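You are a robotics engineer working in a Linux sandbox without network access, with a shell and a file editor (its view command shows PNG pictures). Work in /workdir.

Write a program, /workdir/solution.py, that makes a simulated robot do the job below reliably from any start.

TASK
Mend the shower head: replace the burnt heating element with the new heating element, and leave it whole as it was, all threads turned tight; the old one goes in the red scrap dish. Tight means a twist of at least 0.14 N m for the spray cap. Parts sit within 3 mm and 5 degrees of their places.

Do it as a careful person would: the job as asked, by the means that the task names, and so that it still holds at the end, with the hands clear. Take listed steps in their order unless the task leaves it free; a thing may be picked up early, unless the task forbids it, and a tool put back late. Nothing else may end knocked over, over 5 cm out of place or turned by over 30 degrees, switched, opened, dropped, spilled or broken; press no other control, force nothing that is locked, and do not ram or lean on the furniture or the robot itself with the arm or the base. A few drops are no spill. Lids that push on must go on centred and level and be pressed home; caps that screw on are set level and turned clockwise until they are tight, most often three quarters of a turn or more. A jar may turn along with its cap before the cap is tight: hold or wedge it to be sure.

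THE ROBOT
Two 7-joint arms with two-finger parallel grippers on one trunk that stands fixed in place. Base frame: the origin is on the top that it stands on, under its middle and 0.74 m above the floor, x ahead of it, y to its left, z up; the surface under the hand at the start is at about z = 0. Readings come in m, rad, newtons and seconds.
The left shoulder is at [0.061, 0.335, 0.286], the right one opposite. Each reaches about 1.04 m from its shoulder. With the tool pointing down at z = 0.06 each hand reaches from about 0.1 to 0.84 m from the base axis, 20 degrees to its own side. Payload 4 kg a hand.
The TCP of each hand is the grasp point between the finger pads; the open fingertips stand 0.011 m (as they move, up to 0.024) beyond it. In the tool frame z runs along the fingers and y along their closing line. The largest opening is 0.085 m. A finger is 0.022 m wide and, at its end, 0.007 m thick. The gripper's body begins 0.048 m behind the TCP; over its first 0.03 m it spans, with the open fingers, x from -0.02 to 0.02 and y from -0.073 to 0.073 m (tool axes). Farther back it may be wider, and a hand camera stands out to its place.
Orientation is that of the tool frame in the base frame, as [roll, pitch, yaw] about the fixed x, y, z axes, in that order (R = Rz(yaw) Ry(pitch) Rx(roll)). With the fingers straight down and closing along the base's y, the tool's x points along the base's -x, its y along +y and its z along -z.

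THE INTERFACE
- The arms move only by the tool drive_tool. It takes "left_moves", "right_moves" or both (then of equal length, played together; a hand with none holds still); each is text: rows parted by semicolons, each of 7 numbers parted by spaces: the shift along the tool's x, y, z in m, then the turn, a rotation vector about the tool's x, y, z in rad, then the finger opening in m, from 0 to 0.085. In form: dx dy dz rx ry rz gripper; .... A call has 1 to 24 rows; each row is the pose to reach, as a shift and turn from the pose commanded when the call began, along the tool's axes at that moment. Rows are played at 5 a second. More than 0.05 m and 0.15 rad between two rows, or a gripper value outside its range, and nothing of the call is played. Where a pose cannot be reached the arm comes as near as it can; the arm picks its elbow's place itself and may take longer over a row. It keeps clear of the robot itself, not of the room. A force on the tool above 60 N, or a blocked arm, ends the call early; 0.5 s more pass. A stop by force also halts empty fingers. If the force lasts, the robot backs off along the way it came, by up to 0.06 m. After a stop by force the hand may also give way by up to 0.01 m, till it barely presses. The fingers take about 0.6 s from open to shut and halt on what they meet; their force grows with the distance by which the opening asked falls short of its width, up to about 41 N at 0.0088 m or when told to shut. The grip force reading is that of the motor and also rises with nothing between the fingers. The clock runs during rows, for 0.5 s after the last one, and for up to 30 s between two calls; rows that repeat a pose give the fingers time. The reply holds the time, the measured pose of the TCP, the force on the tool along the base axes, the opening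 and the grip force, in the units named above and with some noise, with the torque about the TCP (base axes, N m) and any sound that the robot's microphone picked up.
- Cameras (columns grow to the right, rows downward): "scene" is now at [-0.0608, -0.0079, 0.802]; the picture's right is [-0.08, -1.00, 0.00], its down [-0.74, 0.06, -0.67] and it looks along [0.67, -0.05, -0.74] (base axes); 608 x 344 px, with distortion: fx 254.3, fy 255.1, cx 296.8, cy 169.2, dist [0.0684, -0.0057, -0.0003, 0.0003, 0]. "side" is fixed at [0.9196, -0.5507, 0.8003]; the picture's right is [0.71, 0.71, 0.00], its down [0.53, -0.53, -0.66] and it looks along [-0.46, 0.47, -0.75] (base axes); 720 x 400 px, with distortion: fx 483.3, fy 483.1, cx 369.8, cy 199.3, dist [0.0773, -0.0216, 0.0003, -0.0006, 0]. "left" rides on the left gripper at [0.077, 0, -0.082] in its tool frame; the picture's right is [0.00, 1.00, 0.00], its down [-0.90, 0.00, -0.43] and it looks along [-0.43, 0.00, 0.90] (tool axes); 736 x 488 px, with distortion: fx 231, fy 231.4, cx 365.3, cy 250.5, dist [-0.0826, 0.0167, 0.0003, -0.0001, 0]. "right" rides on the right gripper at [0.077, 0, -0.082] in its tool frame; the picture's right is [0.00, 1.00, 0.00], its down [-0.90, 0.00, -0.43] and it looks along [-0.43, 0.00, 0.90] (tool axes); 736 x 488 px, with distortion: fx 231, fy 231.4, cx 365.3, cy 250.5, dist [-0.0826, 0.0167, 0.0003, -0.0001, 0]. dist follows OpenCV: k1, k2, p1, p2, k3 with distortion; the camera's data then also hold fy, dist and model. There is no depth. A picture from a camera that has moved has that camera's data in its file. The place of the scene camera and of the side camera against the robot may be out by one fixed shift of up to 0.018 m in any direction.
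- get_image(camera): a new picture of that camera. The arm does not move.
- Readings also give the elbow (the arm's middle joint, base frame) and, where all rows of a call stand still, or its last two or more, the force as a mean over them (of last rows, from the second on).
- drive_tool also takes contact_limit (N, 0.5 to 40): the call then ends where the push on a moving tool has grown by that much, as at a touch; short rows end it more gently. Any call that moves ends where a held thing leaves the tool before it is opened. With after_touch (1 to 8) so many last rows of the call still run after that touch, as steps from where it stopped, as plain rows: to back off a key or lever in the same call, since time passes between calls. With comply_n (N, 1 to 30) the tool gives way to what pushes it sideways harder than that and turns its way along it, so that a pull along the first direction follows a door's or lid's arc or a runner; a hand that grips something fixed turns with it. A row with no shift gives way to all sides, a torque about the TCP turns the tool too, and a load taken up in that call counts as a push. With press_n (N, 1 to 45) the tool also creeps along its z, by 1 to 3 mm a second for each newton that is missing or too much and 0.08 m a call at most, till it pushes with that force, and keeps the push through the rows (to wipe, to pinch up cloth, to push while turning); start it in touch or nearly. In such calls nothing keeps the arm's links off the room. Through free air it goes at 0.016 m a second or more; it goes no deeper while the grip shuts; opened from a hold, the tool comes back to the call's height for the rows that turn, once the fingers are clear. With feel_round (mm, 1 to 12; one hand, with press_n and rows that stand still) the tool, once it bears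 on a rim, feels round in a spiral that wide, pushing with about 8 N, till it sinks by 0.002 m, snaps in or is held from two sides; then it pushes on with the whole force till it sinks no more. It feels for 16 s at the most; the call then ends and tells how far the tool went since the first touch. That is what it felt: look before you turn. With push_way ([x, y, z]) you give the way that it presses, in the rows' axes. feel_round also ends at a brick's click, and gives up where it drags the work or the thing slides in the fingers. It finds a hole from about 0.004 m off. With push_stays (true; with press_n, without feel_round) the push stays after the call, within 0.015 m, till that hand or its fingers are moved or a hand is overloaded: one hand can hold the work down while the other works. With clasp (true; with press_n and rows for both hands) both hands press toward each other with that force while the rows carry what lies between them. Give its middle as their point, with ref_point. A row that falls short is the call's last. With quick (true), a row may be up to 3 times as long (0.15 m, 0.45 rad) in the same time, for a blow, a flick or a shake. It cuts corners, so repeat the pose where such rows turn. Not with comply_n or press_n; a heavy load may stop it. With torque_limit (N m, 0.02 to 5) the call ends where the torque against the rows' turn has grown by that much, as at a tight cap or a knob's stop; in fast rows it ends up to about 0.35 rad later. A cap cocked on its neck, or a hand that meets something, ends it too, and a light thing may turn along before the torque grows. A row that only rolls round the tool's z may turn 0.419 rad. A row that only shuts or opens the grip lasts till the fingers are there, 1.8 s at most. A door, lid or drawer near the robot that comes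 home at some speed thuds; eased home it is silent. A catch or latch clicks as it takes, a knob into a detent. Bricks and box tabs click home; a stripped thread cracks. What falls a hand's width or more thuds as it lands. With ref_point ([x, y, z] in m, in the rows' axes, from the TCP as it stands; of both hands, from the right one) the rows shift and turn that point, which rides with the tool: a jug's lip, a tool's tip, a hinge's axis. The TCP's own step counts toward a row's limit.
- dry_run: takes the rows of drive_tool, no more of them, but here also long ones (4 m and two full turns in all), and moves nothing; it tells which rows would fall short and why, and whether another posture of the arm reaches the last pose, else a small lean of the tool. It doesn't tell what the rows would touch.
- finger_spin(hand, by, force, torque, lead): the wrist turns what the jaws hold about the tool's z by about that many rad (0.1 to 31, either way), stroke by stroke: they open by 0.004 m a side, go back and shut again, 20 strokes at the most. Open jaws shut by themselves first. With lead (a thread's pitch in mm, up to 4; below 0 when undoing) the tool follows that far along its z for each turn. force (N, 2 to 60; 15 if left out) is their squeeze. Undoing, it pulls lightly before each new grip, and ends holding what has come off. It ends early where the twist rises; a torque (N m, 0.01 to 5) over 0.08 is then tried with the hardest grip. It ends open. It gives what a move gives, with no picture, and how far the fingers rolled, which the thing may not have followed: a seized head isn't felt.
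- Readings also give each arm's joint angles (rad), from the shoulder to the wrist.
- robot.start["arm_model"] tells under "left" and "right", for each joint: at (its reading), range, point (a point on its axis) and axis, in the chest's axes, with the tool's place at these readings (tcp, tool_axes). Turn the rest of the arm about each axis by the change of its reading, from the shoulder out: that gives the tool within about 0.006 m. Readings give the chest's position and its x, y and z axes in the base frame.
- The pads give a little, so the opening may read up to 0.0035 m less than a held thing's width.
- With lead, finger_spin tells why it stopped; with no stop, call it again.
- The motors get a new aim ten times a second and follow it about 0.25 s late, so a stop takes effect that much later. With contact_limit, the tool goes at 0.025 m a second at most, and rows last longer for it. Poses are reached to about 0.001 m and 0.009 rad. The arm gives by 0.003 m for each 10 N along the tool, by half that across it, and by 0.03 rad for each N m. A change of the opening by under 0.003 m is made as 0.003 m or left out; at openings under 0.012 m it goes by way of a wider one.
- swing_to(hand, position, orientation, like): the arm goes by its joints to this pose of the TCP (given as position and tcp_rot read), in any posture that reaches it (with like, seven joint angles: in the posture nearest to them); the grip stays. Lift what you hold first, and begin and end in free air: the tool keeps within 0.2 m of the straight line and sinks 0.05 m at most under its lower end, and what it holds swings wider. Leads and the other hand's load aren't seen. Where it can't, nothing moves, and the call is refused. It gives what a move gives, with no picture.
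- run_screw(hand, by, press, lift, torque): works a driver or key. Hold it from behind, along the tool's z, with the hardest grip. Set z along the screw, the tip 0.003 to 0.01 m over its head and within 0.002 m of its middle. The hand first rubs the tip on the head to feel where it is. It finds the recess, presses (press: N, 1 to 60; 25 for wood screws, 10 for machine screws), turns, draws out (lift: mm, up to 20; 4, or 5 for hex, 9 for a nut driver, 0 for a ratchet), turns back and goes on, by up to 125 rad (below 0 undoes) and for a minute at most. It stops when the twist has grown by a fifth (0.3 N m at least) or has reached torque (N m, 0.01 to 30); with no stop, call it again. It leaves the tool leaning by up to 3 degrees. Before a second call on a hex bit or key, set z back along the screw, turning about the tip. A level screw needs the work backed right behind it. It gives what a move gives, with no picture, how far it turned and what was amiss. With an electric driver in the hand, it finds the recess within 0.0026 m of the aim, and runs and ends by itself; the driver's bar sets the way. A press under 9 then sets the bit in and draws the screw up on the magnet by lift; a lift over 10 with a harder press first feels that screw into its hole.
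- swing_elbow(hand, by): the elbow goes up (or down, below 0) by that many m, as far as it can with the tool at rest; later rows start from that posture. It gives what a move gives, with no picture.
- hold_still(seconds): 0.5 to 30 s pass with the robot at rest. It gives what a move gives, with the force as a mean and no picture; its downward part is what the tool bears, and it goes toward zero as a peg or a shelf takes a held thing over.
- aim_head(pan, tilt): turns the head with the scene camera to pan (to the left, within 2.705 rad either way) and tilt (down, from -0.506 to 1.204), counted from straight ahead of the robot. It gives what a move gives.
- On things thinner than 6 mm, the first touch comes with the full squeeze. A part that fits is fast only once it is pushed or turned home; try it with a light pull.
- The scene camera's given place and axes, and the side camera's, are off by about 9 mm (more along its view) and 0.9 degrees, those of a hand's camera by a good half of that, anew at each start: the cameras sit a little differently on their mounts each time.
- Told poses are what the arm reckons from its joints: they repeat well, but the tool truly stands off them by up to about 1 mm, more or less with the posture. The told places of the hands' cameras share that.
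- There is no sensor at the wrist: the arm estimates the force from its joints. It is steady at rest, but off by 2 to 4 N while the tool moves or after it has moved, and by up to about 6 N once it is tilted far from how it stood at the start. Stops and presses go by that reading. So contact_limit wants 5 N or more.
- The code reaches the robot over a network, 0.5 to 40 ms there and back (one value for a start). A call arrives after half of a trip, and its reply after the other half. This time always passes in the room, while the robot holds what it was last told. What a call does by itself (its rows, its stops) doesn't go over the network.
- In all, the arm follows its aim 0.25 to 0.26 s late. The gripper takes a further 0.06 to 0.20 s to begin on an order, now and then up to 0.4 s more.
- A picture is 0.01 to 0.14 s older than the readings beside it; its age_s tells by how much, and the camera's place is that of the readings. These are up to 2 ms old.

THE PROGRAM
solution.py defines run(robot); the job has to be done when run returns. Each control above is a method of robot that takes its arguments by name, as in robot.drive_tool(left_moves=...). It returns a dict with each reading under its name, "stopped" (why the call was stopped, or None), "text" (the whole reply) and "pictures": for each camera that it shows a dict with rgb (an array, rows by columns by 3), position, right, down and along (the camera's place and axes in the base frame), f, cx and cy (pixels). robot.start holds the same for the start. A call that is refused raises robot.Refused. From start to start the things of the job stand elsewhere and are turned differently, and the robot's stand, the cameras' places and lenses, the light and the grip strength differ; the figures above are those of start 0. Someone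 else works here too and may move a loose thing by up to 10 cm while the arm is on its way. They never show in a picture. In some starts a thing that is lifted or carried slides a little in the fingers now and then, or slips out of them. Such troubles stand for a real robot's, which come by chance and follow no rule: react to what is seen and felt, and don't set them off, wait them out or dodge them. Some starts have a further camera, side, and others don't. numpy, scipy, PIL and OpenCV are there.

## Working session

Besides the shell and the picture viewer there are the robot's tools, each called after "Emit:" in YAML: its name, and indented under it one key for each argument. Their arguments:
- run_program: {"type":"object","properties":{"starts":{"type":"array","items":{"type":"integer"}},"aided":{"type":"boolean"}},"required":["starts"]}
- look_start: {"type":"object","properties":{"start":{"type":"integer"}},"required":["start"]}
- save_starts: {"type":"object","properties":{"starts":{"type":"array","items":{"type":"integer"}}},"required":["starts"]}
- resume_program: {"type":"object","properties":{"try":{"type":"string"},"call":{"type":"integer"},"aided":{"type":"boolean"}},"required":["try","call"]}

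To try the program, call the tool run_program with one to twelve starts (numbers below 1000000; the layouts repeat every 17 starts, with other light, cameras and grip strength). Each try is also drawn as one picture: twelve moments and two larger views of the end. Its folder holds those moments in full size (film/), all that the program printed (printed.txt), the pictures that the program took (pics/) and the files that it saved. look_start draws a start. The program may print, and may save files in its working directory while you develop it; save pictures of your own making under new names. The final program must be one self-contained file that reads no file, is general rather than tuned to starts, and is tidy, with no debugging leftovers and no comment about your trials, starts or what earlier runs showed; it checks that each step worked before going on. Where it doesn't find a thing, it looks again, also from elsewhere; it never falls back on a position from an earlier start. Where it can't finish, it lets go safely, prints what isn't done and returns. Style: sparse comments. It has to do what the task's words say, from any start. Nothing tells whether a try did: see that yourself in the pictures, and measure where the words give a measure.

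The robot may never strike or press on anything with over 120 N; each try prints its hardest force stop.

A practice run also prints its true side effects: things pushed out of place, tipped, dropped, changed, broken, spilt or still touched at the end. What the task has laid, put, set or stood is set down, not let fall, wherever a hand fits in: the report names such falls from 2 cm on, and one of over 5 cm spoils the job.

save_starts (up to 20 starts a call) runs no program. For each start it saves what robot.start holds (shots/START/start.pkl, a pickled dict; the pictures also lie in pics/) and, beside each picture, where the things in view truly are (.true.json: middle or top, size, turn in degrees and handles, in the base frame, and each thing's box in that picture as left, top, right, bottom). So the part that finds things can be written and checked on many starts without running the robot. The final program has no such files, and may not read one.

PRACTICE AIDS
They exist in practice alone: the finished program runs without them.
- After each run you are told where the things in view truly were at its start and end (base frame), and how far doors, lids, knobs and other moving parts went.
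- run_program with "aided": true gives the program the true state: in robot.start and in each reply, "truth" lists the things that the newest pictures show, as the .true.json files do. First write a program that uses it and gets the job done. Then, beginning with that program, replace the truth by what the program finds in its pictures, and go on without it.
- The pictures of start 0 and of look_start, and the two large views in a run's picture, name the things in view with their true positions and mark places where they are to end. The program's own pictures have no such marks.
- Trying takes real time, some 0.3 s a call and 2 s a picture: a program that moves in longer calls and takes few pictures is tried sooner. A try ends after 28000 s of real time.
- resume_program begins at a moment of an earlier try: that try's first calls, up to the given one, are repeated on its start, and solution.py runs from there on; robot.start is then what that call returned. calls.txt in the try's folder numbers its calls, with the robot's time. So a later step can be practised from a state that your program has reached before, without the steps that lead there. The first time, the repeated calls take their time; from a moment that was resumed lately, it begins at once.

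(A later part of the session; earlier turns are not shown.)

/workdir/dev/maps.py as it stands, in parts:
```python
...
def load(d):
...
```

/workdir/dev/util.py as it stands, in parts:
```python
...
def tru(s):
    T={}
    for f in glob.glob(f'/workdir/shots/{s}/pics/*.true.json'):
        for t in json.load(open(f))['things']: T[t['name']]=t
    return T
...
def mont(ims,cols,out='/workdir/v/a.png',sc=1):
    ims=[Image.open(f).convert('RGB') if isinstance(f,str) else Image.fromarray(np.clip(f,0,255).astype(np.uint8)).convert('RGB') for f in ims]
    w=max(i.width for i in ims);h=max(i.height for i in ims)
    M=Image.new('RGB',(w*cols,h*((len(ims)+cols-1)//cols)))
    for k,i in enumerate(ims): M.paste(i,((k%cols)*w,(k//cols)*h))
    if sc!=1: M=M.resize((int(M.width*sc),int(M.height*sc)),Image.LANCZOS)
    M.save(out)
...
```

```bash
cd /workdir; ls runs/113_start395 runs/113_start395/film; cat runs/113_start395/printed.txt; echo ----; cat runs/113_start391/printed.txt; ls runs/113_start391; cat dev/util.py; cat dev/film.py
```

```text
runs/113_start395:
calls.txt
film
film.png
pics
printed.txt
solution.py

runs/113_start395/film:
00_0s.png
01_34s.png
02_57s.png
03_88s.png
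04_121s.png
05_171s.png
06_219s.png
07_306s.png
08_377s.png
09_469s.png
10_645s.png
11_708s.png
The new element is in, the shower head is shut tight and the burnt element is in the dish.
----
Trouble: the shower head slipped out.
The new element is in, the shower head is shut tight and the burnt element is in the dish.
calls.txt
film
film.png
pics
printed.txt
solution.py
import json,glob,pickle,numpy as np,cv2
from PIL import Image
np.set_printoptions(precision=4,suppress=True,linewidth=200)
def tru(s):
    T={}
    for f in glob.glob(f'/workdir/shots/{s}/pics/*.true.json'):
        for t in json.load(open(f))['things']: T[t['name']]=t
    return T
def start(s): return pickle.load(open(f'/workdir/shots/{s}/start.pkl','rb'))
def mont(ims,cols,out='/workdir/v/a.png',sc=1):
    ims=[Image.open(f).convert('RGB') if isinstance(f,str) else Image.fromarray(np.clip(f,0,255).astype(np.uint8)).convert('RGB') for f in ims]
    w=max(i.width for i in ims);h=max(i.height for i in ims)
    M=Image.new('RGB',(w*cols,h*((len(ims)+cols-1)//cols)))
    for k,i in enumerate(ims): M.paste(i,((k%cols)*w,(k//cols)*h))
    if sc!=1: M=M.resize((int(M.width*sc),int(M.height*sc)),Image.LANCZOS)
    M.save(out)
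def shots(run,pat='shot_*'):
    d=glob.glob(f'/workdir/runs/{run:03d}_*')[0]
    return [pickle.load(open(f,'rb')) for f in sorted(glob.glob(f'{d}/{pat}.pkl'))]
def P(o): return list(o['pictures'].values())[0]
def log(run,s):
    return pickle.load(open(f'/workdir/runs/{run:03d}_start{s}/log.pkl','rb'))
def src(pat='*'):
    return ''.join(open(f).read() for f in sorted(glob.glob(f'/workdir/dev/{__import__("os").environ.get("SRC","src")}/{pat}_*.py')))
from util import *
import os,sys
d='/workdir/runs/%s/'%sys.argv[1]; a,b=map(int,sys.argv[2:4])
fs=[f for f in sorted(glob.glob(d+'pics/*.png')) if '/000_' not in f]
calls=[l.split() for l in open(d+'calls.txt') if 'get_image' in l][-len(fs):]
ims=[]
for f,c in zip(fs,calls):
    if a<=int(c[0])<=b:
        im=np.array(Image.open(f).convert('RGB').resize((392,260))); cv2.putText(im,c[0]+' '+os.path.basename(f)[:-4]+' %.2f %.2f %.2f'%tuple(json.load(open(f[:-4]+'.json'))['position']),(2,14),0,.5,(255,255,0)); ims.append(im)
mont(ims[::int(sys.argv[4]) if sys.argv[4:] else 1],4)
```

View /workdir/runs/113_start395/film.png

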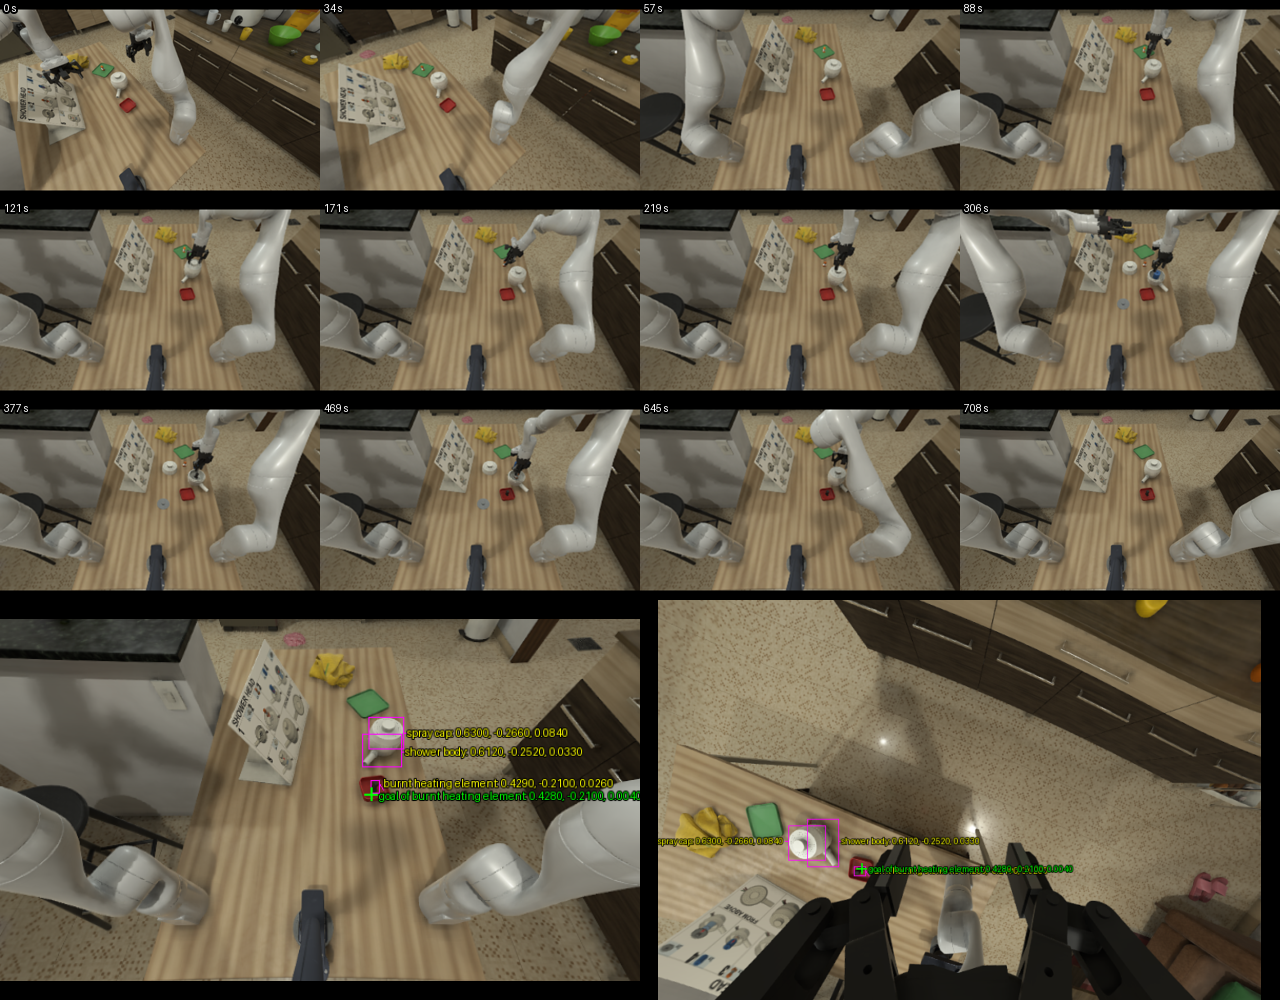

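```bash
cd /workdir/dev; python - <<'E'
from util import *
import os
for s in sorted(os.listdir('/workdir/shots'),key=int)[:20]:
    T=tru(s)
    print(s,{k:(v.get('turn'),v.get('turn_deg')) for k,v in T.items()})
print(json.dumps(tru(0),indent=0)[:2500])
E
grep -n "seat_yaws\|def around\|snap" /workdir/solution.py; grep -c . /workdir/runs/113_start391/calls.txt; head -5 /workdir/runs/113_start391/calls.txt; grep -i "snap\|heard" /workdir/runs/113_start391/calls.txt | head
```

```text
0 {'shower body': (None, None), 'new heating element': (None, None), 'spray cap': (None, None), 'shower scrap': (None, None), 'shower leaflet': (None, None), 'red scrap dish': (None, None)}
1 {'shower body': (None, None), 'new heating element': (None, None), 'spray cap': (None, None), 'shower scrap': (None, None), 'small green tray': (None, None), 'red scrap dish': (None, None)}
2 {'shower body': (None, None), 'new heating element': (None, None), 'spray cap': (None, None), 'shower scrap': (None, None), 'shower leaflet': (None, None), 'small green tray': (None, None), 'red scrap dish': (None, None)}
3 {'shower body': (None, None), 'new heating element': (None, None), 'spray cap': (None, None), 'shower scrap': (None, None), 'shower leaflet': (None, None), 'red scrap dish': (None, None), 'small green tray': (None, None)}
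4 {'shower body': (None, None), 'new heating element': (None, None), 'spray cap': (None, None), 'shower scrap': (None, None), 'red scrap dish': (None, None), 'shower leaflet': (None, None)}
5 {'shower body': (None, None), 'new heating element': (None, None), 'spray cap': (None, None), 'shower scrap': (None, None), 'shower leaflet': (None, None), 'red scrap dish': (None, None), 'small green tray': (None, None)}
6 {'shower body': (None, None), 'new heating element': (None, None), 'spray cap': (None, None), 'shower scrap': (None, None), 'red scrap dish': (None, None), 'shower leaflet': (None, None)}
7 {'shower body': (None, None), 'new heating element': (None, None), 'spray cap': (None, None), 'shower scrap': (None, None), 'red scrap dish': (None, None), 'small green tray': (None, None)}
8 {'shower body': (None, None), 'new heating element': (None, None), 'spray cap': (None, None), 'shower scrap': (None, None), 'red scrap dish': (None, None), 'shower leaflet': (None, None)}
9 {'shower body': (None, None), 'new heating element': (None, None), 'spray cap': (None, None), 'shower scrap': (None, None), 'shower leaflet': (None, None), 'red scrap dish': (None, None)}
10 {'shower body': (None, None), 'new heating element': (None, None), 'spray cap': (None, None), 'shower scrap': (None, None), 'shower leaflet': (None, None), 'small green tray': (None, None)}
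11 {'shower body': (None, None), 'new heating element': (None, None), 'spray cap': (None, None), 'shower scrap': (None, None), 'red scrap dish': (None, None), 'shower leaflet': (None, None)}
12 {'shower body': (None, None), 'new heating element': (None, None), 'spray cap': (None, None), 'shower scrap': (None, None), 'shower leaflet': (None, None), 'red scrap dish': (None, None)}
13 {'shower body': (None, None), 'new heating element': (None, None), 'spray cap': (None, None), 'shower scrap': (None, None), 'shower leaflet': (None, None), 'red scrap dish': (None, None), 'small green tray': (None, None)}
14 {'shower body': (None, None), 'new heating element': (None, None), 'spray cap': (None, None), 'shower scrap': (None, None), 'shower leaflet': (None, None), 'red scrap dish': (None, None), 'small green tray': (None, None)}
15 {'shower body': (None, None), 'new heating element': (None, None), 'spray cap': (None, None), 'shower scrap': (None, None), 'small green tray': (None, None), 'red scrap dish': (None, None)}
16 {'shower body': (None, None), 'new heating element': (None, None), 'spray cap': (None, None), 'shower scrap': (None, None), 'shower leaflet': (None, None), 'small green tray': (None, None), 'red scrap dish': (None, None)}
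17 {'shower body': (None, None), 'new heating element': (None, None), 'spray cap': (None, None), 'shower scrap': (None, None), 'red scrap dish': (None, None), 'shower leaflet': (None, None)}
18 {'shower body': (None, None), 'new heating element': (None, None), 'spray cap': (None, None), 'shower scrap': (None, None), 'red scrap dish': (None, None), 'small green tray': (None, None)}
19 {'shower body': (None, None), 'new heating element': (None, None), 'spray cap': (None, None), 'shower scrap': (None, None), 'shower leaflet': (None, None), 'small green tray': (None, None), 'red scrap dish': (None, None)}
{
"shower body": {
"name": "shower body",
"centre": [
0.615,
-0.154,
0.033
],
"size": [
0.205,
0.12,
0.065
],
"yaw": 38.0,
"tilt": 0,
"foot_top_z": [
0.0,
0.065
],
"box": [
191,
238,
272,
303
]
},
"new heating element": {
"name": "new heating element",
"centre": [
0.841,
-0.154,
0.026
],
"size": [
0.024,
0.016,
0.043
],
"yaw": 24.0,
"tilt": 0,
"foot_top_z": [
0.004,
0.047
]
},
"spray cap": {
"name": "spray cap",
"centre": [
0.633,
-0.14,
0.084
],
"size": [
0.12,
0.12,
0.056
],
"yaw": 38.0,
"tilt": 0,
"foot_top_z": [
0.056,
0.112
],
"box": [
195,
271,
268,
335
]
},
"shower scrap": {
"name": "shower scrap",
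"top": [
0.431,
-0.183,
0.004
],
"size": [
0.084,
0.084
],
"yaw": 6.0
},
"shower leaflet": {
"name": "shower leaflet",
"centre": [
0.665,
0.151,
0.133
],
"size": [
0.42,
0.193,
0.265
],
"yaw": -11.0,
"tilt": 0,
"foot_top_z": [
0.0,
0.265
],
"box": [
331,
189,
551,
457
]
},
"red scrap dish": {
"name": "red scrap dish",
"centre": [
0.431,
-0.183,
0.013
],
"size": [
0.09,
0.09,
0.025
],
"yaw": 6.0,
"tilt": 0,
"foot_top_z": [
0.0,
0.025
],
"box": [
162,
155,
233,
215
]
}
}
36:def around(count):
739:            if reply['stopped'] or 'snap' in sounds(reply) or norm(self.position - place) > 0.008:
1010:    def __init__(self, name, colour, solids, width, hold, seat=0.0, snaps=False):
1012:        self.width, self.hold, self.seat, self.snaps = width, hold, seat, snaps
1022:            height = self.hold - 0.016 + 0.008 * abs(np.sin(lean)) * (not self.snaps)
1036:    def seat_yaws(self):
1087:        freedoms, least = (SHIFTS / 4, 0.13) if self.snaps else (SHIFTS[:2] / 5, 0.35)
1171:        super().__init__('heating chamber', 'blue', solids, width=0.044, hold=0.054, seat=0.036, snaps=True)
1182:        super().__init__(name, colour, solids, width=0.014, hold=0.0535, seat=0.036, snaps=True)
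1193:    def seat_yaws(self):
1774:    # The parts that snap in
1842:        if 'snap' not in self.rig.heard:
1844:        part.fast = 'snap' in self.rig.heard
1857:            raise Trouble(f'the {part.name} does not snap in')
1863:        foot = part.seat + Body.PITCH * unwound / (2 * PI) + 0.001 * part.snaps
1867:                    for angle in part.seat_yaws()]
1881:            if arm.position[2] < pose.position[2] + 0.0035 or 'snap' in self.rig.heard:
1891:        elif part.snaps and part in self.body.parts:
1908:        if part.snaps:
1911:        if part.snaps and not part.fast:
1935:                        self.take(arm, arm.last, (np.arange(-10, 11) if arm.last.snaps else np.arange(-1, 7)) * PI / 16)
506
1 1.1 s drive_tool
2 2.6 s drive_tool
3 3.5 s drive_tool
4 5.0 s drive_tool
5 9.4 s swing_to
```

```bash
cd /workdir; sed -n 1000,1260p solution.py
```

```text
    def span(self, rotation):
        return 0.002


class Part(Thing):
    """`width` is gripped with the TCP `hold` above the foot; in the body the foot is at `seat`."""

    DOUBT = 1.2  # how much better another grasp has to match before it is believed
    GUESSES = [(0.0, 0.0)]  # turns about its axis, and where along it the patch of its colour may lie

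    def __init__(self, name, colour, solids, width, hold, seat=0.0, snaps=False):
        super().__init__(name, colour, solids)
        self.width, self.hold, self.seat, self.snaps = width, hold, seat, snaps
        self.opening = width + 0.018
        self.grasp, self.fast, self.bumped = None, False, False

    standoff = property(lambda self: (0.015, 0, 0.05) if self.askew else (0.04, 0.03))

    def grasps(self, leans=(0.0,)):
        poses, floor = [], min(solid.points[:, 2].min() for solid in self.placed())
        for (yaw, cost), lean in product(self.sides(), leans):
            rotation = self.rotation @ downward(yaw, lean, yaw + PI)
            height = self.hold - 0.016 + 0.008 * abs(np.sin(lean)) * (not self.snaps)
            position = self.position + height * self.rotation[:, 2] - 0.016 * rotation[:, 2]
            droop = abs(rotation[2]) @ [0.011, self.opening / 2, fingertip(self.width)]
            position[2] = max(position[2], floor + 0.002 + droop)
            poses.append(Pose(position, rotation, cost + 2 * abs(lean) + 2 * bool(lean) + 6 * abs(rotation[2, 1])))
        return poses

    def sides(self):
        """Directions from which to grip it, with their costs."""
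        return [(yaw - self.yaw, 0) for yaw in around(24)]

    def span(self, rotation):
        return self.width

    def seat_yaws(self):
        return around(24)

    def tool_pose(self, position, yaw, cost=0.0, lean=0.0):
        """Where the tool has to be to bring the held part to a pose."""
        tool = turn(yaw * UP) @ turn(lean * self.grasp.rotation[1]) @ self.grasp.rotation.T
        return Pose(position - tool @ self.grasp.position, tool, cost)

    def carried(self, tool):
        self.position = tool.position + tool.rotation @ self.grasp.position
        self.rotation = tool.rotation @ self.grasp.rotation

    def track(self, view, tool):
        """Updates the grasp for any slide or turn between the pads."""
        x, y, z = tool.rotation.T
        self.carried(tool)
        swing = np.r_[np.cross(y, self.position - tool.position - 0.016 * z), y]
        freedoms = np.array([[*0.005 * x, 0, 0, 0], [*0.005 * z, 0, 0, 0], 0.2 * swing])
        before = Pose(self.position, self.rotation)
        (pose, share), (_, steady) = self.refine(view, before, freedoms), self.refine(view, before, freedoms / 8)
        if share > max(self.DOUBT * steady, 0.3):
            self.grasp = Pose((pose.position - tool.position) @ tool.rotation, tool.rotation.T @ pose.rotation)
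            self.carried(tool)

    def check_grasp(self):
        if self.grasp.rotation[2, 2] < -0.9 and self.grasp.position[2] + self.hold * self.grasp.rotation[2, 2] > 0.007:
            raise Trouble(f'the {self.name} slid in the fingers')

    def refine(self, view, pose, freedoms):
        return match_outline([view], self.solids, pose, freedoms, bias=0.03)

    def find(self, view, near=None):
        return self.shows(view) if self.askew else super().find(view, near)

    def locate(self, views, near):
        """Its likeliest pose in any attitude, from pictures taken from several sides."""
        layers = [[self.likelihood(view, at_height(near, z), 0.08) for view in views]
                  for z in np.arange(-0.025, 0.1, 0.005)]
        sums = [(maps[0][0], sum(score for _, score in maps)) for maps in layers]
        grid, score = max(sums, key=lambda layer: layer[1].max())
        middle, half = grid.reshape(-1, 3)[score.argmax()], self.height / 2
        solids = [solid.moved(-half * UP) for solid in self.solids]
        poses = [Pose(middle, Rotation.from_euler('ZYZ', (toward, tilt, roll)).as_matrix()).raised(0, out=offset)
                 for tilt in np.arange(4) * PI / 6 for toward in around(1 + int(11 * np.sin(tilt)))
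                 for roll, offset in self.GUESSES]
        for rounds, keep in (((0.6, 0.4), 12), ((0.5, 0.35, 0.25, 0.18, 0.12, 0.08, 0.05), 1)):
            matches = [match_outline(views, solids, pose, np.r_[SHIFTS, TILTS, SPIN], rounds, 0.001) for pose in poses]
            poses, shares = zip(*sorted(matches, key=lambda match: -match[1])[:keep])
        return poses[0].raised(0, out=half), shares[0]

    def shows(self, view):
        freedoms, least = (SHIFTS / 4, 0.13) if self.snaps else (SHIFTS[:2] / 5, 0.35)
        return self.refine(view, Pose(self.position, self.rotation), freedoms)[1] > least

    def outline(self):
        """Centres of 1 cm spheres round its top and foot."""
        return self.position + cylinder(self.radius - 0.008, 0.009, self.height - 0.009)[::6] @ self.rotation.T


class Cap(Part):
    FACE, LEAST, DOUBT = 0.038, 0.38, 0

    def __init__(self):
        skirt, knob = np.r_[cylinder(0.06, 0, 0.018), cylinder(0.055, self.FACE)], cylinder(0.022, self.FACE, 0.056)
        super().__init__('spray cap', 'white', [Solid(skirt), Solid(knob)], width=0.044, hold=0.0625, seat=0.056)
        self.inside = [Solid(cylinder(0.0597, 0), 'warmth', -0.1, flat=True),
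                       Solid(cylinder(0.0165, 0.034), 'light', -0.15, flat=True)]
        self.holes = None

    def grasps(self, leans=(0.0,)):
        if not self.overturned:
            return super().grasps(leans)
        rotations = self.rotation @ turn(np.outer(around(24), UP))
        return [Pose(self.position + rotation @ [0, wall, -0.008], rotation)
                for rotation, wall in product(rotations, (-0.0575, 0.0575))]

    def span(self, rotation):
        return 0.005 if self.overturned else self.width

    def sight(self, view, near):
        return self.refine(view, Pose(near, turn(self.yaw * UP)), SHIFTS[:2])

    def find(self, view, near=None):
        if not self.askew:
            return super().find(view, near)
        freedoms = SHIFTS[:2] if self.overturned else np.r_[SHIFTS[:2], TILTS / 2]
        pose, share = self.refine(view, Pose(self.position, self.rotation), freedoms)
        if share > self.LEAST:
            self.position, self.rotation = pose.position, pose.rotation
        return share > self.LEAST

    def locate(self, views, near):
        pose = Pose(at_height(near, self.height), downward(self.yaw))
        for freedoms in (2.5 * SHIFTS[:2], np.r_[SHIFTS, TILTS] / 2):
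            pose, share = match_outline(views, self.inside, pose, freedoms)
        return (pose, share) if share > self.LEAST else self.locate_holes(views, near)

    def locate_holes(self, views, near):
        level = turn(self.yaw * UP)
        best = Pose(near, level), 0
        for wide in (1, 2.3, 3.5, 1.7):
            centre = best[0].raised(0, out=-self.FACE).position
            for view, z in product(views, np.arange(0.01, 0.11, 0.03)):
                pose, share = self.refine(view, Pose(at_height(centre, z), level), np.r_[SHIFTS[:2], wide * TILTS])
                if pose.position[2] > self.radius * norm(pose.rotation[:2, 2]) - 0.005:
                    best = best_match([best, (pose, share)])
        pose, share = best_match(self.refine(view, best[0], np.r_[SHIFTS[:2], TILTS / 3]) for view in views)
        return pose, min(share, best[1]) / 2

    def refine(self, view, pose, freedoms):
        if (view.position - pose.position) @ pose.rotation[:, 2] < 0:
            return match_outline([view], self.inside, pose, freedoms, bias=0.03)
        face = pose.raised(0, out=-self.FACE)
        starts = [face.moved(0.8 * shares @ freedoms[2:]) for shares in lattice(5, len(freedoms) - 2)]
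        matches = [match_holes(view, start, np.r_[SHIFTS, freedoms[2:]]) for start in starts]
        face, self.holes = max(matches, key=lambda match: len(match[1]))
        return face.raised(0, out=self.FACE), len(self.holes) / 50


class Disc(Part):
    LEAST = 0.44

    def __init__(self):
        plate, knob = cylinder(0.042, 0, 0.003), cylinder(0.011, 0.003, 0.016)
        solids = [Solid(plate, 'warmth', -0.15, flat=True), Solid(plate, 'light', (0.1, -0.1), flat=True), Solid(knob)]
        super().__init__('baffle disc', 'grey', solids, width=0.022, hold=0.0295, seat=0.084)

    def likelihood(self, view, near, within):
        return view.circles('warmth', [(self.radius, -1)], near + 0.002 * UP, within)


class Chamber(Part):
    def __init__(self):
        cup, peg = np.r_[cylinder(0.0222, 0, 0.045), cylinder(0.02, 0.048)], cylinder(0.005, 0.048, 0.057)
        solids = [Solid(cup, 'warmth', -0.4), Solid(peg, 'warmth', -0.4)]
        super().__init__('heating chamber', 'blue', solids, width=0.044, hold=0.054, seat=0.036, snaps=True)


class Element(Part):
    GUESSES = list(product(around(4) / 2, (-0.015, 0, 0.015)))

    def __init__(self, name, colour, *look):
        foot = box((-0.0115, 0.0115), (-0.007, 0.007), (0, 0.01))
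        head = box((-0.009, 0.009), (-0.007, 0.007), (0.031, 0.0425))
        coil = Solid(cylinder(0.008, 0.01, 0.031), *look) if colour == 'black' else Solid(cylinder(0.011, 0.01, 0.031))
        solids = [Solid(foot, *look), coil, Solid(head, *look)]
        super().__init__(name, colour, solids, width=0.014, hold=0.0535, seat=0.036, snaps=True)

    def match(self, view, place):
        return match_any_yaw(view, self.solids, place, self.yaw + np.linspace(-1.3, 1.3, 6), np.r_[SHIFTS[:2], SPIN])

    def sides(self):
        return zip(around(4), (0, 0.3, 0, 0.3))

    def span(self, rotation):
        return 0.018 if abs(rotation[:, 1] @ self.rotation[:, 0]) > 0.7 else self.width

    def seat_yaws(self):
        return around(2)


class Body(Part):
    """The shower head with the parts that are in it. It is carried by the knob of its cap."""

    PITCH, THREAD, LEAST, DOUBT = 0.003, 3.02 * PI, 0.38, 0

    def __init__(self, parts):
        self.barrel = Solid(np.r_[cylinder(0.05, 0), cylinder(0.059, 0.015, 0.056)])
        self.rims = [Solid(cylinder(radius, z), 'light', contrast, flat=True) for radius, z, contrast in
                     ((0.055, 0.065, 0.1), (0.05, 0.065, -0.1), (0.0265, 0.0415, 0.06), (0.0237, 0.0415, -0.06))]
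        pipe = cylinder(0.0127, -0.124, -0.06)[:, ::-1] + 0.019 * UP
        strand = box([0], (-0.002, 0.002), [0])
        wires = [Solid(np.r_[strand + [0.066, y, 0.01], strand + [0.079, 1.7 * y, 0.005]], 'red', contrast, flat=True)
                 for y, contrast in ((-0.0065, 0.25), (0, 0.25), (0.0065, -0.2))]
        self.leads = [Solid(pipe, 'warmth', -0.1), *wires]
        super().__init__('shower head', 'white', [self.barrel, *self.rims, *self.leads], width=0.044, hold=0.1185)
        self.parts, self.cap = parts, parts[-1]
        self.shut, self.proud = self.cap.seat, 0.0  # the height seen for the shut cap, and how much higher it is now
        for part in parts:
            part.fast = True

    def sight(self, view, near):
        if self.cap in self.parts:
            pose, share = self.cap.sight(view, at_height(near, self.cap.seat))
            self.proud = pose.position[2] - self.shut if share else self.proud
        else:
            pose, share = super().sight(view, near)
        place = at_height(pose.position, 0)
        pose, seen = match_any_yaw(view, self.leads + self.bulk(), place, self.yaw + around(12), SPIN)
        return Pose(pose.position, pose.rotation if seen > 0.24 else self.rotation), share

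    def refine(self, view, pose, freedoms):
        pose, share = self.cap.refine(view, pose.raised(0, out=-self.cap.seat), freedoms)
        return pose.raised(0, out=self.cap.seat), share

    def locate(self, views, near):
        pose, share = self.cap.locate_holes(views, near)
        foot = pose.raised(0, out=self.cap.seat).position
        return Pose(foot, pose.rotation @ turn((self.yaw - self.cap.yaw) * UP)), share

    def likelihood(self, view, near, within):
        if self.cap in self.parts:
            return view.spots(self.colour, 0.055, near + self.height * UP, within)
        return view.circles('light', [(0.055, 1), (0.05, -1)], near + self.height * UP, within)

    def match(self, view, place):
        return match_outline([view], self.rims + self.bulk(), Pose(place, turn(self.yaw * UP)), SHIFTS[:2])

    def bulk(self):
        inner = [solid.moved(part.seat * UP, shown=False) for part in self.parts for solid in part.solids]
        return [self.barrel, *inner]

    def stand(self, position, yaw):
        super().stand(position, yaw)
        for part in self.parts:
            if part is self.cap:
                part.stand(at_height(position, part.seat + max(self.proud, 0)), part.yaw)
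            else:
                part.stand(at_height(position, part.seat), yaw)

    def pillars(self):
        pipe_and_wires = [(self.position + self.rotation @ [x, 0, 0.035], 0.018) for x in (-0.11, -0.08, 0.07)]
        return super().pillars() + pipe_and_wires + [pillar for part in self.parts for pillar in part.pillars()]

    def outline(self):
```

```bash
cd /workdir; sed -n 1770,1985p solution.py
```

```text
        giver.rest()
        taker.look()
        self.park(taker)

    # The parts that snap in

    def pull_plans(self, part):
        """Costs of grips on a part with holds on the rim that go with them, the best first."""
        arm, plans, contacts = self.main, [], self.contacts()
        shifts = [(0.002,), (0.015, 0, 0.04)]
        post = [v[..., :SHOULDER, :] if v.ndim > 1 else v[:SHOULDER] for v in arm.spheres()]
        rim = self.body.rim_poses(crowded=azimuth(arm.chain.shoulder - self.body.position))
        holds = self.helper.rank(rim, shifts, opening=0.085, touch=contacts, beside=post)
        rim = [pose for pose in rim if any(hold.position is pose.position for hold in holds[:80])]
        for pose in arm.rank(part.grasps(), [(0,), (0.06,)], opening=part.opening, touch=contacts)[:30]:
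            if not holds or plans and pose.cost + holds[0].cost > plans[0][0] - 0.2:
                break
            centres, radii = arm.spheres([arm.posture(pose.raised(rise)) for rise in (0, 0.03, 0.06)], part.opening)
            puller = centres.reshape(1, -1, 3), np.tile(radii, 3)
            # Where both hands close along one line, a hard pull swings the body round in the fingers.
            alike = [part is self.chamber and abs(hold.rotation[:, 1] @ pose.rotation[:, 1]) > 0.9 for hold in rim]
            choices = [Pose(hold.position, hold.rotation, hold.cost + cost) for hold, cost in zip(rim, alike)]
            for hold in self.helper.rank(choices, shifts, opening=0.085, touch=contacts, beside=puller)[:1]:
                plans = sorted(plans + [(pose.cost + hold.cost, pose, hold)], key=lambda plan: plan[0])
        return plans

    def hold_down(self, part):
        """Brings the main hand over a part and presses the body on the table with the other."""
        arm, helper, body = self.main, self.helper, self.body
        arm.grip(part.opening)
        helper.grip(0.085)
        for _ in range(5):
            helper.rest()
            place, plans = body.position, self.pull_plans(part)
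            if not plans:
                break
            _, pose, hold = plans[0]
            arm.go(pose.raised(0.04))
            if not body.find(arm.look()):
                self.search(arm, body)
                continue
            if norm(body.position - place) < 0.01:
                helper.go(hold.raised(0.015, out=0.04))
                self.watch_body()
            if norm(body.position - place) < 0.01:
                hold.position = hold.position + body.position - place
                helper.move(hold.position + 0.008 * UP, hold.rotation, step=0.015)
                if not (helper.touch_down(hold, 0.008) and helper.bear_down(32 if part is self.chamber else 20)):
                    helper.shunned.append(helper.joints)
                    raise Trouble('the fingers get no hold on the rim')
                self.watch_body()
                return min(part.grasps(), key=pose.gap)
        raise Trouble('the two hands have no room at the shower head')

    def pull(self, part):
        arm = self.main
        pose = self.hold_down(part)
        self.close_on(arm, part, pose)
        self.rig.heard = ''
        for _ in range(12):
            if part.fast and arm.position[2] < pose.position[2] + 0.007:
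                arm.move(arm.position + 0.002 * UP, step=0.002)
                part.fast = 'pop' not in self.rig.heard
        if part.fast:
            arm.move(pose.position - 0.008 * UP, pose.rotation, step=0.002, contact_limit=40)
            raise Trouble(f'the {part.name} does not come off')
        self.carry(arm, part)
        arm.move(at_height(arm.position, part.hold + 0.096), step=0.012)
        self.helper.withdraw()
        self.helper.rest()

    def press(self, part, force):
        if 'snap' not in self.rig.heard:
            self.main.bear_down(force)
        part.fast = 'snap' in self.rig.heard

    def push_home(self, part):
        """Presses on the top with the fingertips, harder than a grip could."""
        arm, opening = self.main, max(part.width - 0.022, 0)
        arm.grip(opening)
        height = part.seat + min(part.height, 0.048) + fingertip(opening)
        top = Pose(at_height(self.body.position, height), downward(arm.yaw))
        arm.settle(top.raised(0.012))
        arm.touch_down(top, 0.004)
        self.press(part, 45)
        self.release(arm, part)
        if not part.fast:
            raise Trouble(f'the {part.name} does not snap in')

    def insert(self, part):
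        """Lowers the held part into its seat, feeling for it where it catches."""
        arm, body = self.main, self.body
        unwound = Body.THREAD * (part is self.cap)
        foot = part.seat + Body.PITCH * unwound / (2 * PI) + 0.001 * part.snaps

        def poses():
            return [part.tool_pose(at_height(body.position, foot), body.yaw + unwound + angle, abs(wrap(angle)) ** 0.3)
                    for angle in part.seat_yaws()]
        clear = max([body.height] + [other.seat + other.height for other in body.parts]) + 0.02 - foot
        plan = self.approach(arm, body, poses, clear, 0.02 + part.radius)
        part.check_grasp()
        arm.move(plan.position + clear * UP, plan.rotation)
        arm.look()
        pose = min(poses(), key=plan.gap)
        self.rig.heard = ''
        for hop in [np.zeros(3), *0.002 * heading(around(4))]:
            aim = Pose(pose.position + hop, pose.rotation)
            arm.settle(aim.raised(0.012), part.grasp.position)
            arm.touch_down(aim, 0.004)
            if arm.position[2] > pose.position[2] + 0.0035:
                arm.drive(np.zeros((5, 6)), press_n=8, feel_round=3)
            if arm.position[2] < pose.position[2] + 0.0035 or 'snap' in self.rig.heard:
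                return self.deliver(arm, body.parts)
            arm.move(arm.position + 0.006 * UP)
        raise Trouble(f'the {part.name} does not go in')

    # The job

    def remove(self, part):
        if part is self.cap and part in self.body.parts:
            self.unscrew()
        elif part.snaps and part in self.body.parts:
            self.pull(part)
        else:
            self.take(self.main, part)
        if part is self.old:
            self.discard()
        else:
            self.park(self.main)

    def mount(self, part):
        if part in self.body.parts:
            self.remove(part)
        self.fetch(part)
        self.take(self.main, part)
        self.insert(part)
        if part is self.cap:
            self.tighten()
        if part.snaps:
            self.press(part, 22)
        self.release(self.main, part)
        if part.snaps and not part.fast:
            self.watch_body()
            self.push_home(part)
        if not part.shows(self.watch_body()) or part is self.cap and self.body.proud > 0.0025:
            raise Trouble(f'the {part.name} does not sit right')

    def recover(self):
        """Brings the hands clear, sets down what they hold and stands up what they lost."""
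        for arm in (self.main, self.helper):
            if arm.emptied:
                self.fallen = arm.held.askew = True
                arm.held.stand(at_height(arm.held.position, 0), arm.held.yaw)
                self.deliver(arm, self.space.things)
            arm.withdraw()
        for arm in (self.helper, self.main):
            for _ in range(4):
                if arm.held:
                    arm.look()
                    self.park(arm, 20)
                elif arm.last and arm.last.askew:
                    self.search(arm, arm.last)
                    if arm.last is self.cap and self.cap.overturned:
                        self.turn_over()
                    elif arm.last.askew:
                        self.take(arm, arm.last, (np.arange(-10, 11) if arm.last.snaps else np.arange(-1, 7)) * PI / 16)
            self.helper.rest()
        if self.fallen:
            self.check_dishes()

    def attempt(self, step):
        """Tries a step a few times; gives what is amiss if it keeps failing."""
        amiss = None
        for _ in range(self.TRIES):
            try:
                if amiss:
                    self.recover()
                step()
                return None
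            except FAULTS as fault:
                amiss = str(fault) or repr(fault)
                print(f'Trouble: {amiss}.')
        return amiss

    def let_go(self):
        with suppress(*FAULTS):
            self.recover()
        for arm in self.rig.arms:
            with suppress(*FAULTS):
                if arm.held:
                    self.lower(arm, arm.held.tool_pose(at_height(arm.held.position, 0), arm.held.yaw))
                arm.rest()

    def steps(self):
        covers = [self.cap, self.disc, self.chamber]
        return [('raise the hands', self.raise_hands),
                ('find the things', self.survey),
                ('calibrate the camera', lambda: self.calibrate(self.main)),
                ('make room', self.bring_near),
                ('fetch the new element', partial(self.fetch, self.new)),
                *[(f'take out the {part.name}', partial(self.remove, part)) for part in [*covers, self.old]],
                *[(f'put in the {part.name}', partial(self.mount, part)) for part in [self.new, *covers[::-1]]],
                ('put the shower head back', self.put_back),
                ('tidy up', self.tidy),
                ('clear the hands', lambda: self.main.rest())]


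def run(robot):
    job = Job(robot)
    steps = job.steps()
    for index, (_, step) in enumerate(steps):
        if amiss := job.attempt(step):
            job.let_go()
            print(f'Stopped because {amiss}. Not done:', '; '.join(name for name, _ in steps[index:]))
            return
    print('The new element is in, the shower head is shut tight and the burnt element is in the dish.')
```

```bash
cd /workdir/dev; grep -n get_image /workdir/runs/113_start391/calls.txt | awk '{printf "%s ", $1}' | cut -c1-1500; echo; ls /workdir/runs/113_start391/pics/*.png | wc -l; python film.py 113_start391 310 400 1
```

```text
14:14 16:16 18:18 20:20 22:22 24:24 26:26 31:31 33:33 41:41 43:43 45:45 48:48 50:50 52:52 54:54 56:56 58:58 59:59 62:62 72:72 74:74 79:79 83:83 85:85 95:95 97:97 105:105 115:115 124:124 133:133 137:137 144:144 154:154 157:157 166:166 173:173 181:181 213:213 222:222 228:228 234:234 256:256 261:261 264:264 274:274 277:277 279:279 296:296 300:300 310:310 312:312 314:314 329:329 349:349 353:353 363:363 366:366 368:368 377:377 380:380 390:390 393:393 395:395 408:408 426:426 436:436 438:438 440:440 442:442 444:444 451:451 454:454 469:469 471:471 474:474 478:478 481:481 483:483 487:487 494:494 496:496 501:501 503:503 

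88
```

View /workdir/v/a.png

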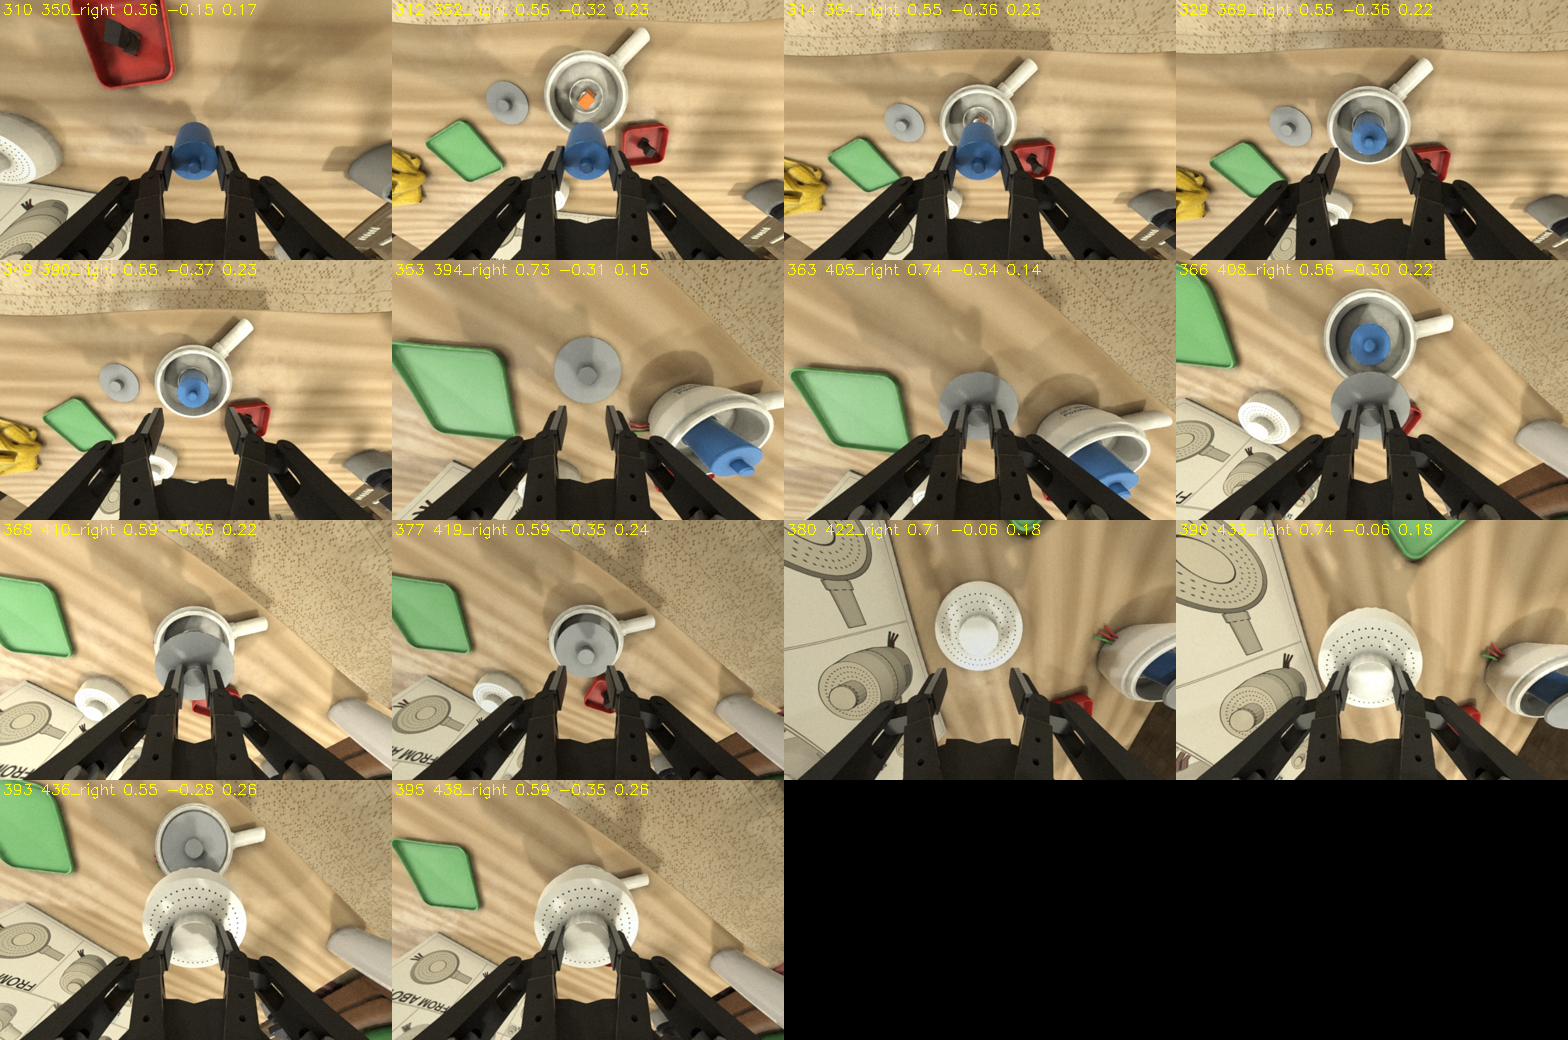

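```bash
cd /workdir/dev; python - <<'E'
from util import *
import os
d='/workdir/runs/113_start391/'
fs=[f for f in sorted(glob.glob(d+'pics/*.png')) if '/000_' not in f]
calls=[l.split() for l in open(d+'calls.txt') if 'get_image' in l][-len(fs):]
ims=[]
for f,c in zip(fs,calls):
    if 'scene' in f or 'side' in f: continue
    im=np.array(Image.open(f).convert('RGB'))
    hsv=cv2.cvtColor(im,cv2.COLOR_RGB2HSV)
    m=((hsv[...,0]>8)&(hsv[...,0]<17)&(hsv[...,1]>170)&(hsv[...,2]>150)).astype(np.uint8)
    n,l,st,ce=cv2.connectedComponentsWithStats(m)
    if n<2: continue
    k=1+st[1:,4].argmax()
    if st[k,4]<250: continue
    x,y=ce[k].astype(int)
    p=np.pad(im,((60,60),(60,60),(0,0)))[y+10:y+110,x+10:x+110]
    p=cv2.resize(p,(300,300),interpolation=cv2.INTER_CUBIC); cv2.putText(p,c[0],(2,14),0,.5,(255,255,0)); ims.append(p)
mont(ims[:16],4)
E
```

```text
(no output)
```

View /workdir/v/a.png

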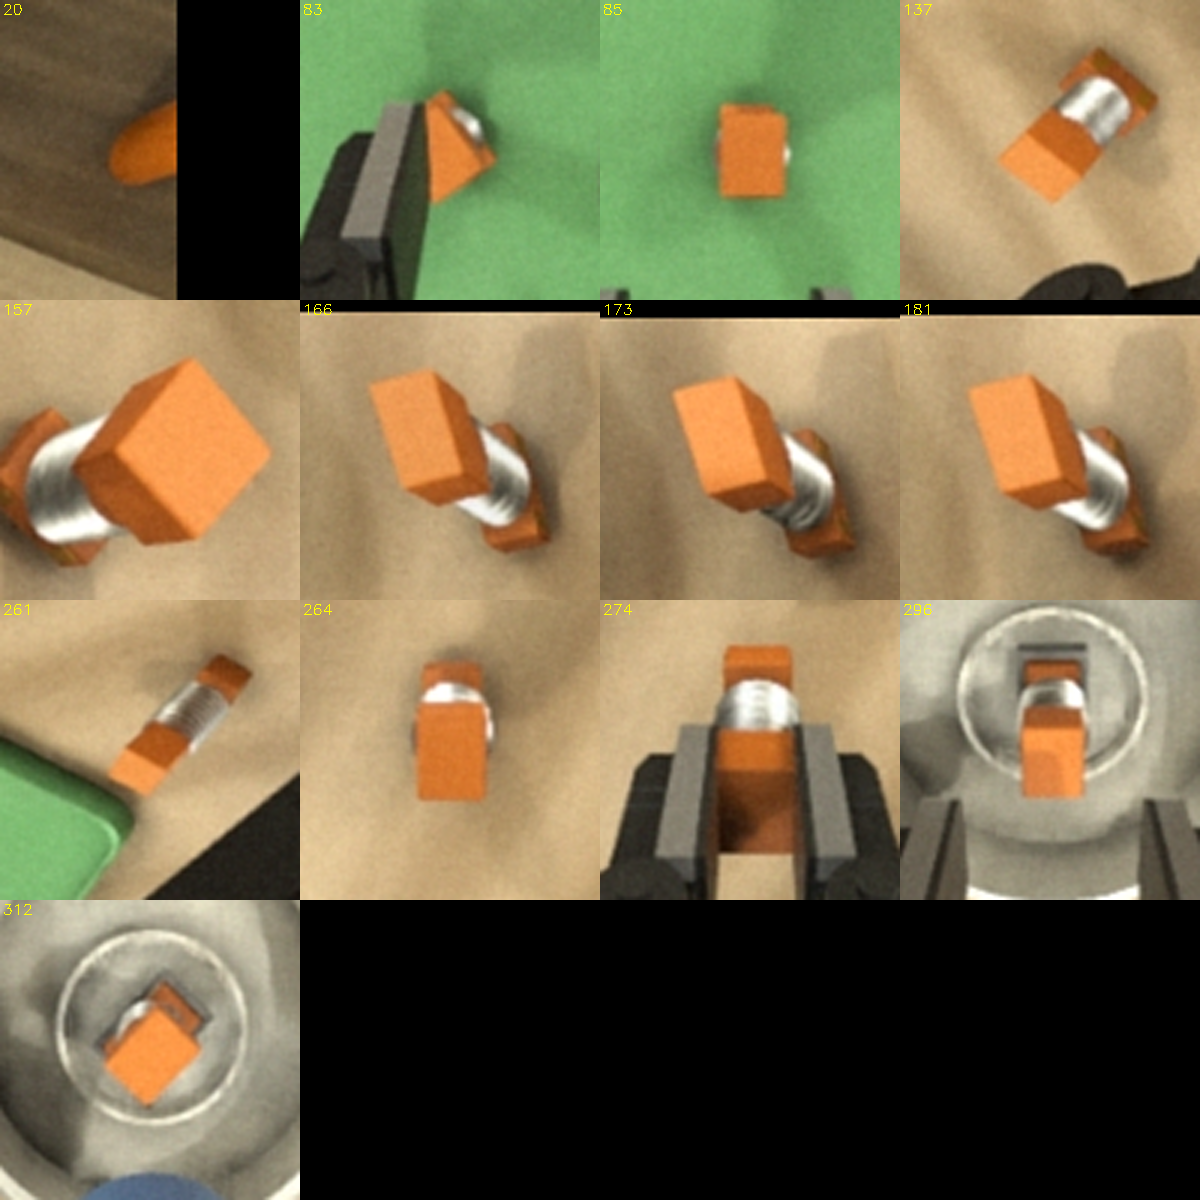

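```bash
cd /workdir/dev; grep -n "class View" -A48 /workdir/solution.py | head -90; cat /workdir/runs/113_start391/pics/350_right.json
```

```text
197:class View:
198-    """A picture with the pose of its camera, and the spheres that block its sight."""
199-
200-    def __init__(self, picture, spheres, doubt=4):
201-        self.rgb = picture['rgb'].astype(np.float32)
202-        red, green, blue = np.log(cv2.GaussianBlur(self.rgb, (0, 0), 1) + 4).transpose(2, 0, 1)
203-        self.warmth, self.green, self.light = red - blue, green - (red + blue) / 2, (red + green + blue) / 3
204-        self.red = red - green
205-        self.spheres, self.clear = spheres, np.ones(self.light.shape, np.float32)
206-        self.doubt = doubt  # pixels by which the told pose may be out
207-        axes = np.column_stack([picture[name] for name in ('right', 'down', 'along')])
208-        self.told = np.array(picture['position']), turn(turn_vector(axes))
209-        self.position, self.axes = self.told
210-        self.focal = np.array([picture['f'], picture.get('fy', picture['f'])])
211-        self.centre = np.array([picture['cx'], picture['cy']])
212-        self.dist = np.array(picture.get('dist', [0] * 5), float)
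213-        self.size = np.array(self.rgb.shape[1::-1])
214-
215-    def mount(self, error):
216-        """Corrects the told pose by a shift and a turn in the camera's own axes."""
217-        position, axes = self.told
218-        self.position, self.axes = position + axes @ error[:3], axes @ turn(error[3:])
219-        return self
220-
221-    def project(self, points):
222-        """Pixels of points, and whether they lie in the picture."""
223-        local = (points - self.position) @ self.axes
224-        depth = np.maximum(local[..., 2], 1e-3)
225-        x, y = (local[..., 0] / depth).clip(-3, 3), (local[..., 1] / depth).clip(-3, 3)
226-        k1, k2, p1, p2, k3 = self.dist
227-        r2 = x * x + y * y
228-        gain = 1 + r2 * (k1 + r2 * (k2 + r2 * k3)) + 2 * p1 * y + 2 * p2 * x
229-        pixels = np.stack([x * gain + p2 * r2, y * gain + p1 * r2], -1) * self.focal + self.centre
230-        inside = (depth > 0.01) & (r2 < 6) & (pixels >= 0).all(-1) & (pixels <= self.size - 1).all(-1)
231-        return pixels, inside
232-
233-    def on_plane(self, pixels, position, rotation):
234-        """Where the rays of pixels meet the x-y plane of a frame, in that frame."""
235-        flat = cv2.undistortPoints(((pixels - self.centre) / self.focal)[:, None], np.eye(3), self.dist)[:, 0]
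236-        rays = np.column_stack([flat, np.ones(len(flat))]) @ self.axes.T @ rotation
237-        eye = (self.position - position) @ rotation
238-        return (eye - rays * eye[2] / np.minimum(rays[:, 2:], -1e-3))[:, :2]
239-
240-    @cached_property
241-    def dots(self):
242-        """Pixels of small spots that are darker than all that is round them."""
243-        grey = np.log(self.rgb.mean(2) + 4)
244-        fine = cv2.GaussianBlur(grey, (0, 0), 0.9)
245-        depth = cv2.GaussianBlur(grey, (0, 0), 2.2) - fine
{"position": [0.3617, -0.1537, 0.1699], "right": [-1.0, -0.0005, -0.0008], "down": [-0.0008, 0.9042, 0.4271], "along": [0.0006, 0.4271, -0.9042], "f": 231.0, "cx": 365.3, "cy": 250.5, "fy": 231.4, "dist": [-0.0826, 0.0167, 0.0003, -0.0001, 0], "model": "radial", "age_s": 0.043}
```

```bash
cd /workdir/dev; python - <<'E'
from util import *
import os
d='/workdir/runs/113_start391/'
fs=[f for f in sorted(glob.glob(d+'pics/*.png')) if '/000_' not in f]
calls=[l.split() for l in open(d+'calls.txt') if 'get_image' in l][-len(fs):]
for f,c in zip(fs,calls):
    if int(c[0]) not in (85,137,157,166,261,264,274,296): continue
    im=np.array(Image.open(f).convert('RGB'));J=json.load(open(f[:-4]+'.json'))
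    hsv=cv2.cvtColor(im,cv2.COLOR_RGB2HSV)
    m=((hsv[...,0]>8)&(hsv[...,0]<17)&(hsv[...,1]>170)&(hsv[...,2]>150)).astype(np.uint8)
    n,l,st,ce=cv2.connectedComponentsWithStats(m)
    k=1+st[1:,4].argmax()
    u=cv2.undistortPoints(((ce[k]-[J['cx'],J['cy']])/J['f'])[None,None],np.eye(3),np.array(J['dist'],float))[0,0]
    r=u[0]*np.array(J['right'])+u[1]*np.array(J['down'])+np.array(J['along']);p=np.array(J['position'])
    q=p+r*(0.038-p[2])/r[2]
    print(c[0],q,'camera azimuth from element %.0f'%np.degrees(np.arctan2(-r[1],-r[0])),'picture right az %.0f'%np.degrees(np.arctan2(J['right'][1],J['right'][0])))
E
```

```text
85 [ 0.8468 -0.1503  0.038 ] camera azimuth from element 71 picture right az -65
137 [ 0.6525 -0.1615  0.038 ] camera azimuth from element 116 picture right az 74
157 [ 0.6519 -0.1661  0.038 ] camera azimuth from element -102 picture right az 59
166 [ 0.6649 -0.1676  0.038 ] camera azimuth from element -109 picture right az -75
261 [ 0.6543 -0.1733  0.038 ] camera azimuth from element -161 picture right az 158
264 [ 0.6662 -0.1604  0.038 ] camera azimuth from element 23 picture right az -66
274 [ 0.6532 -0.1656  0.038 ] camera azimuth from element 23 picture right az -66
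296 [ 0.5593 -0.2806  0.038 ] camera azimuth from element -135 picture right az 136
```

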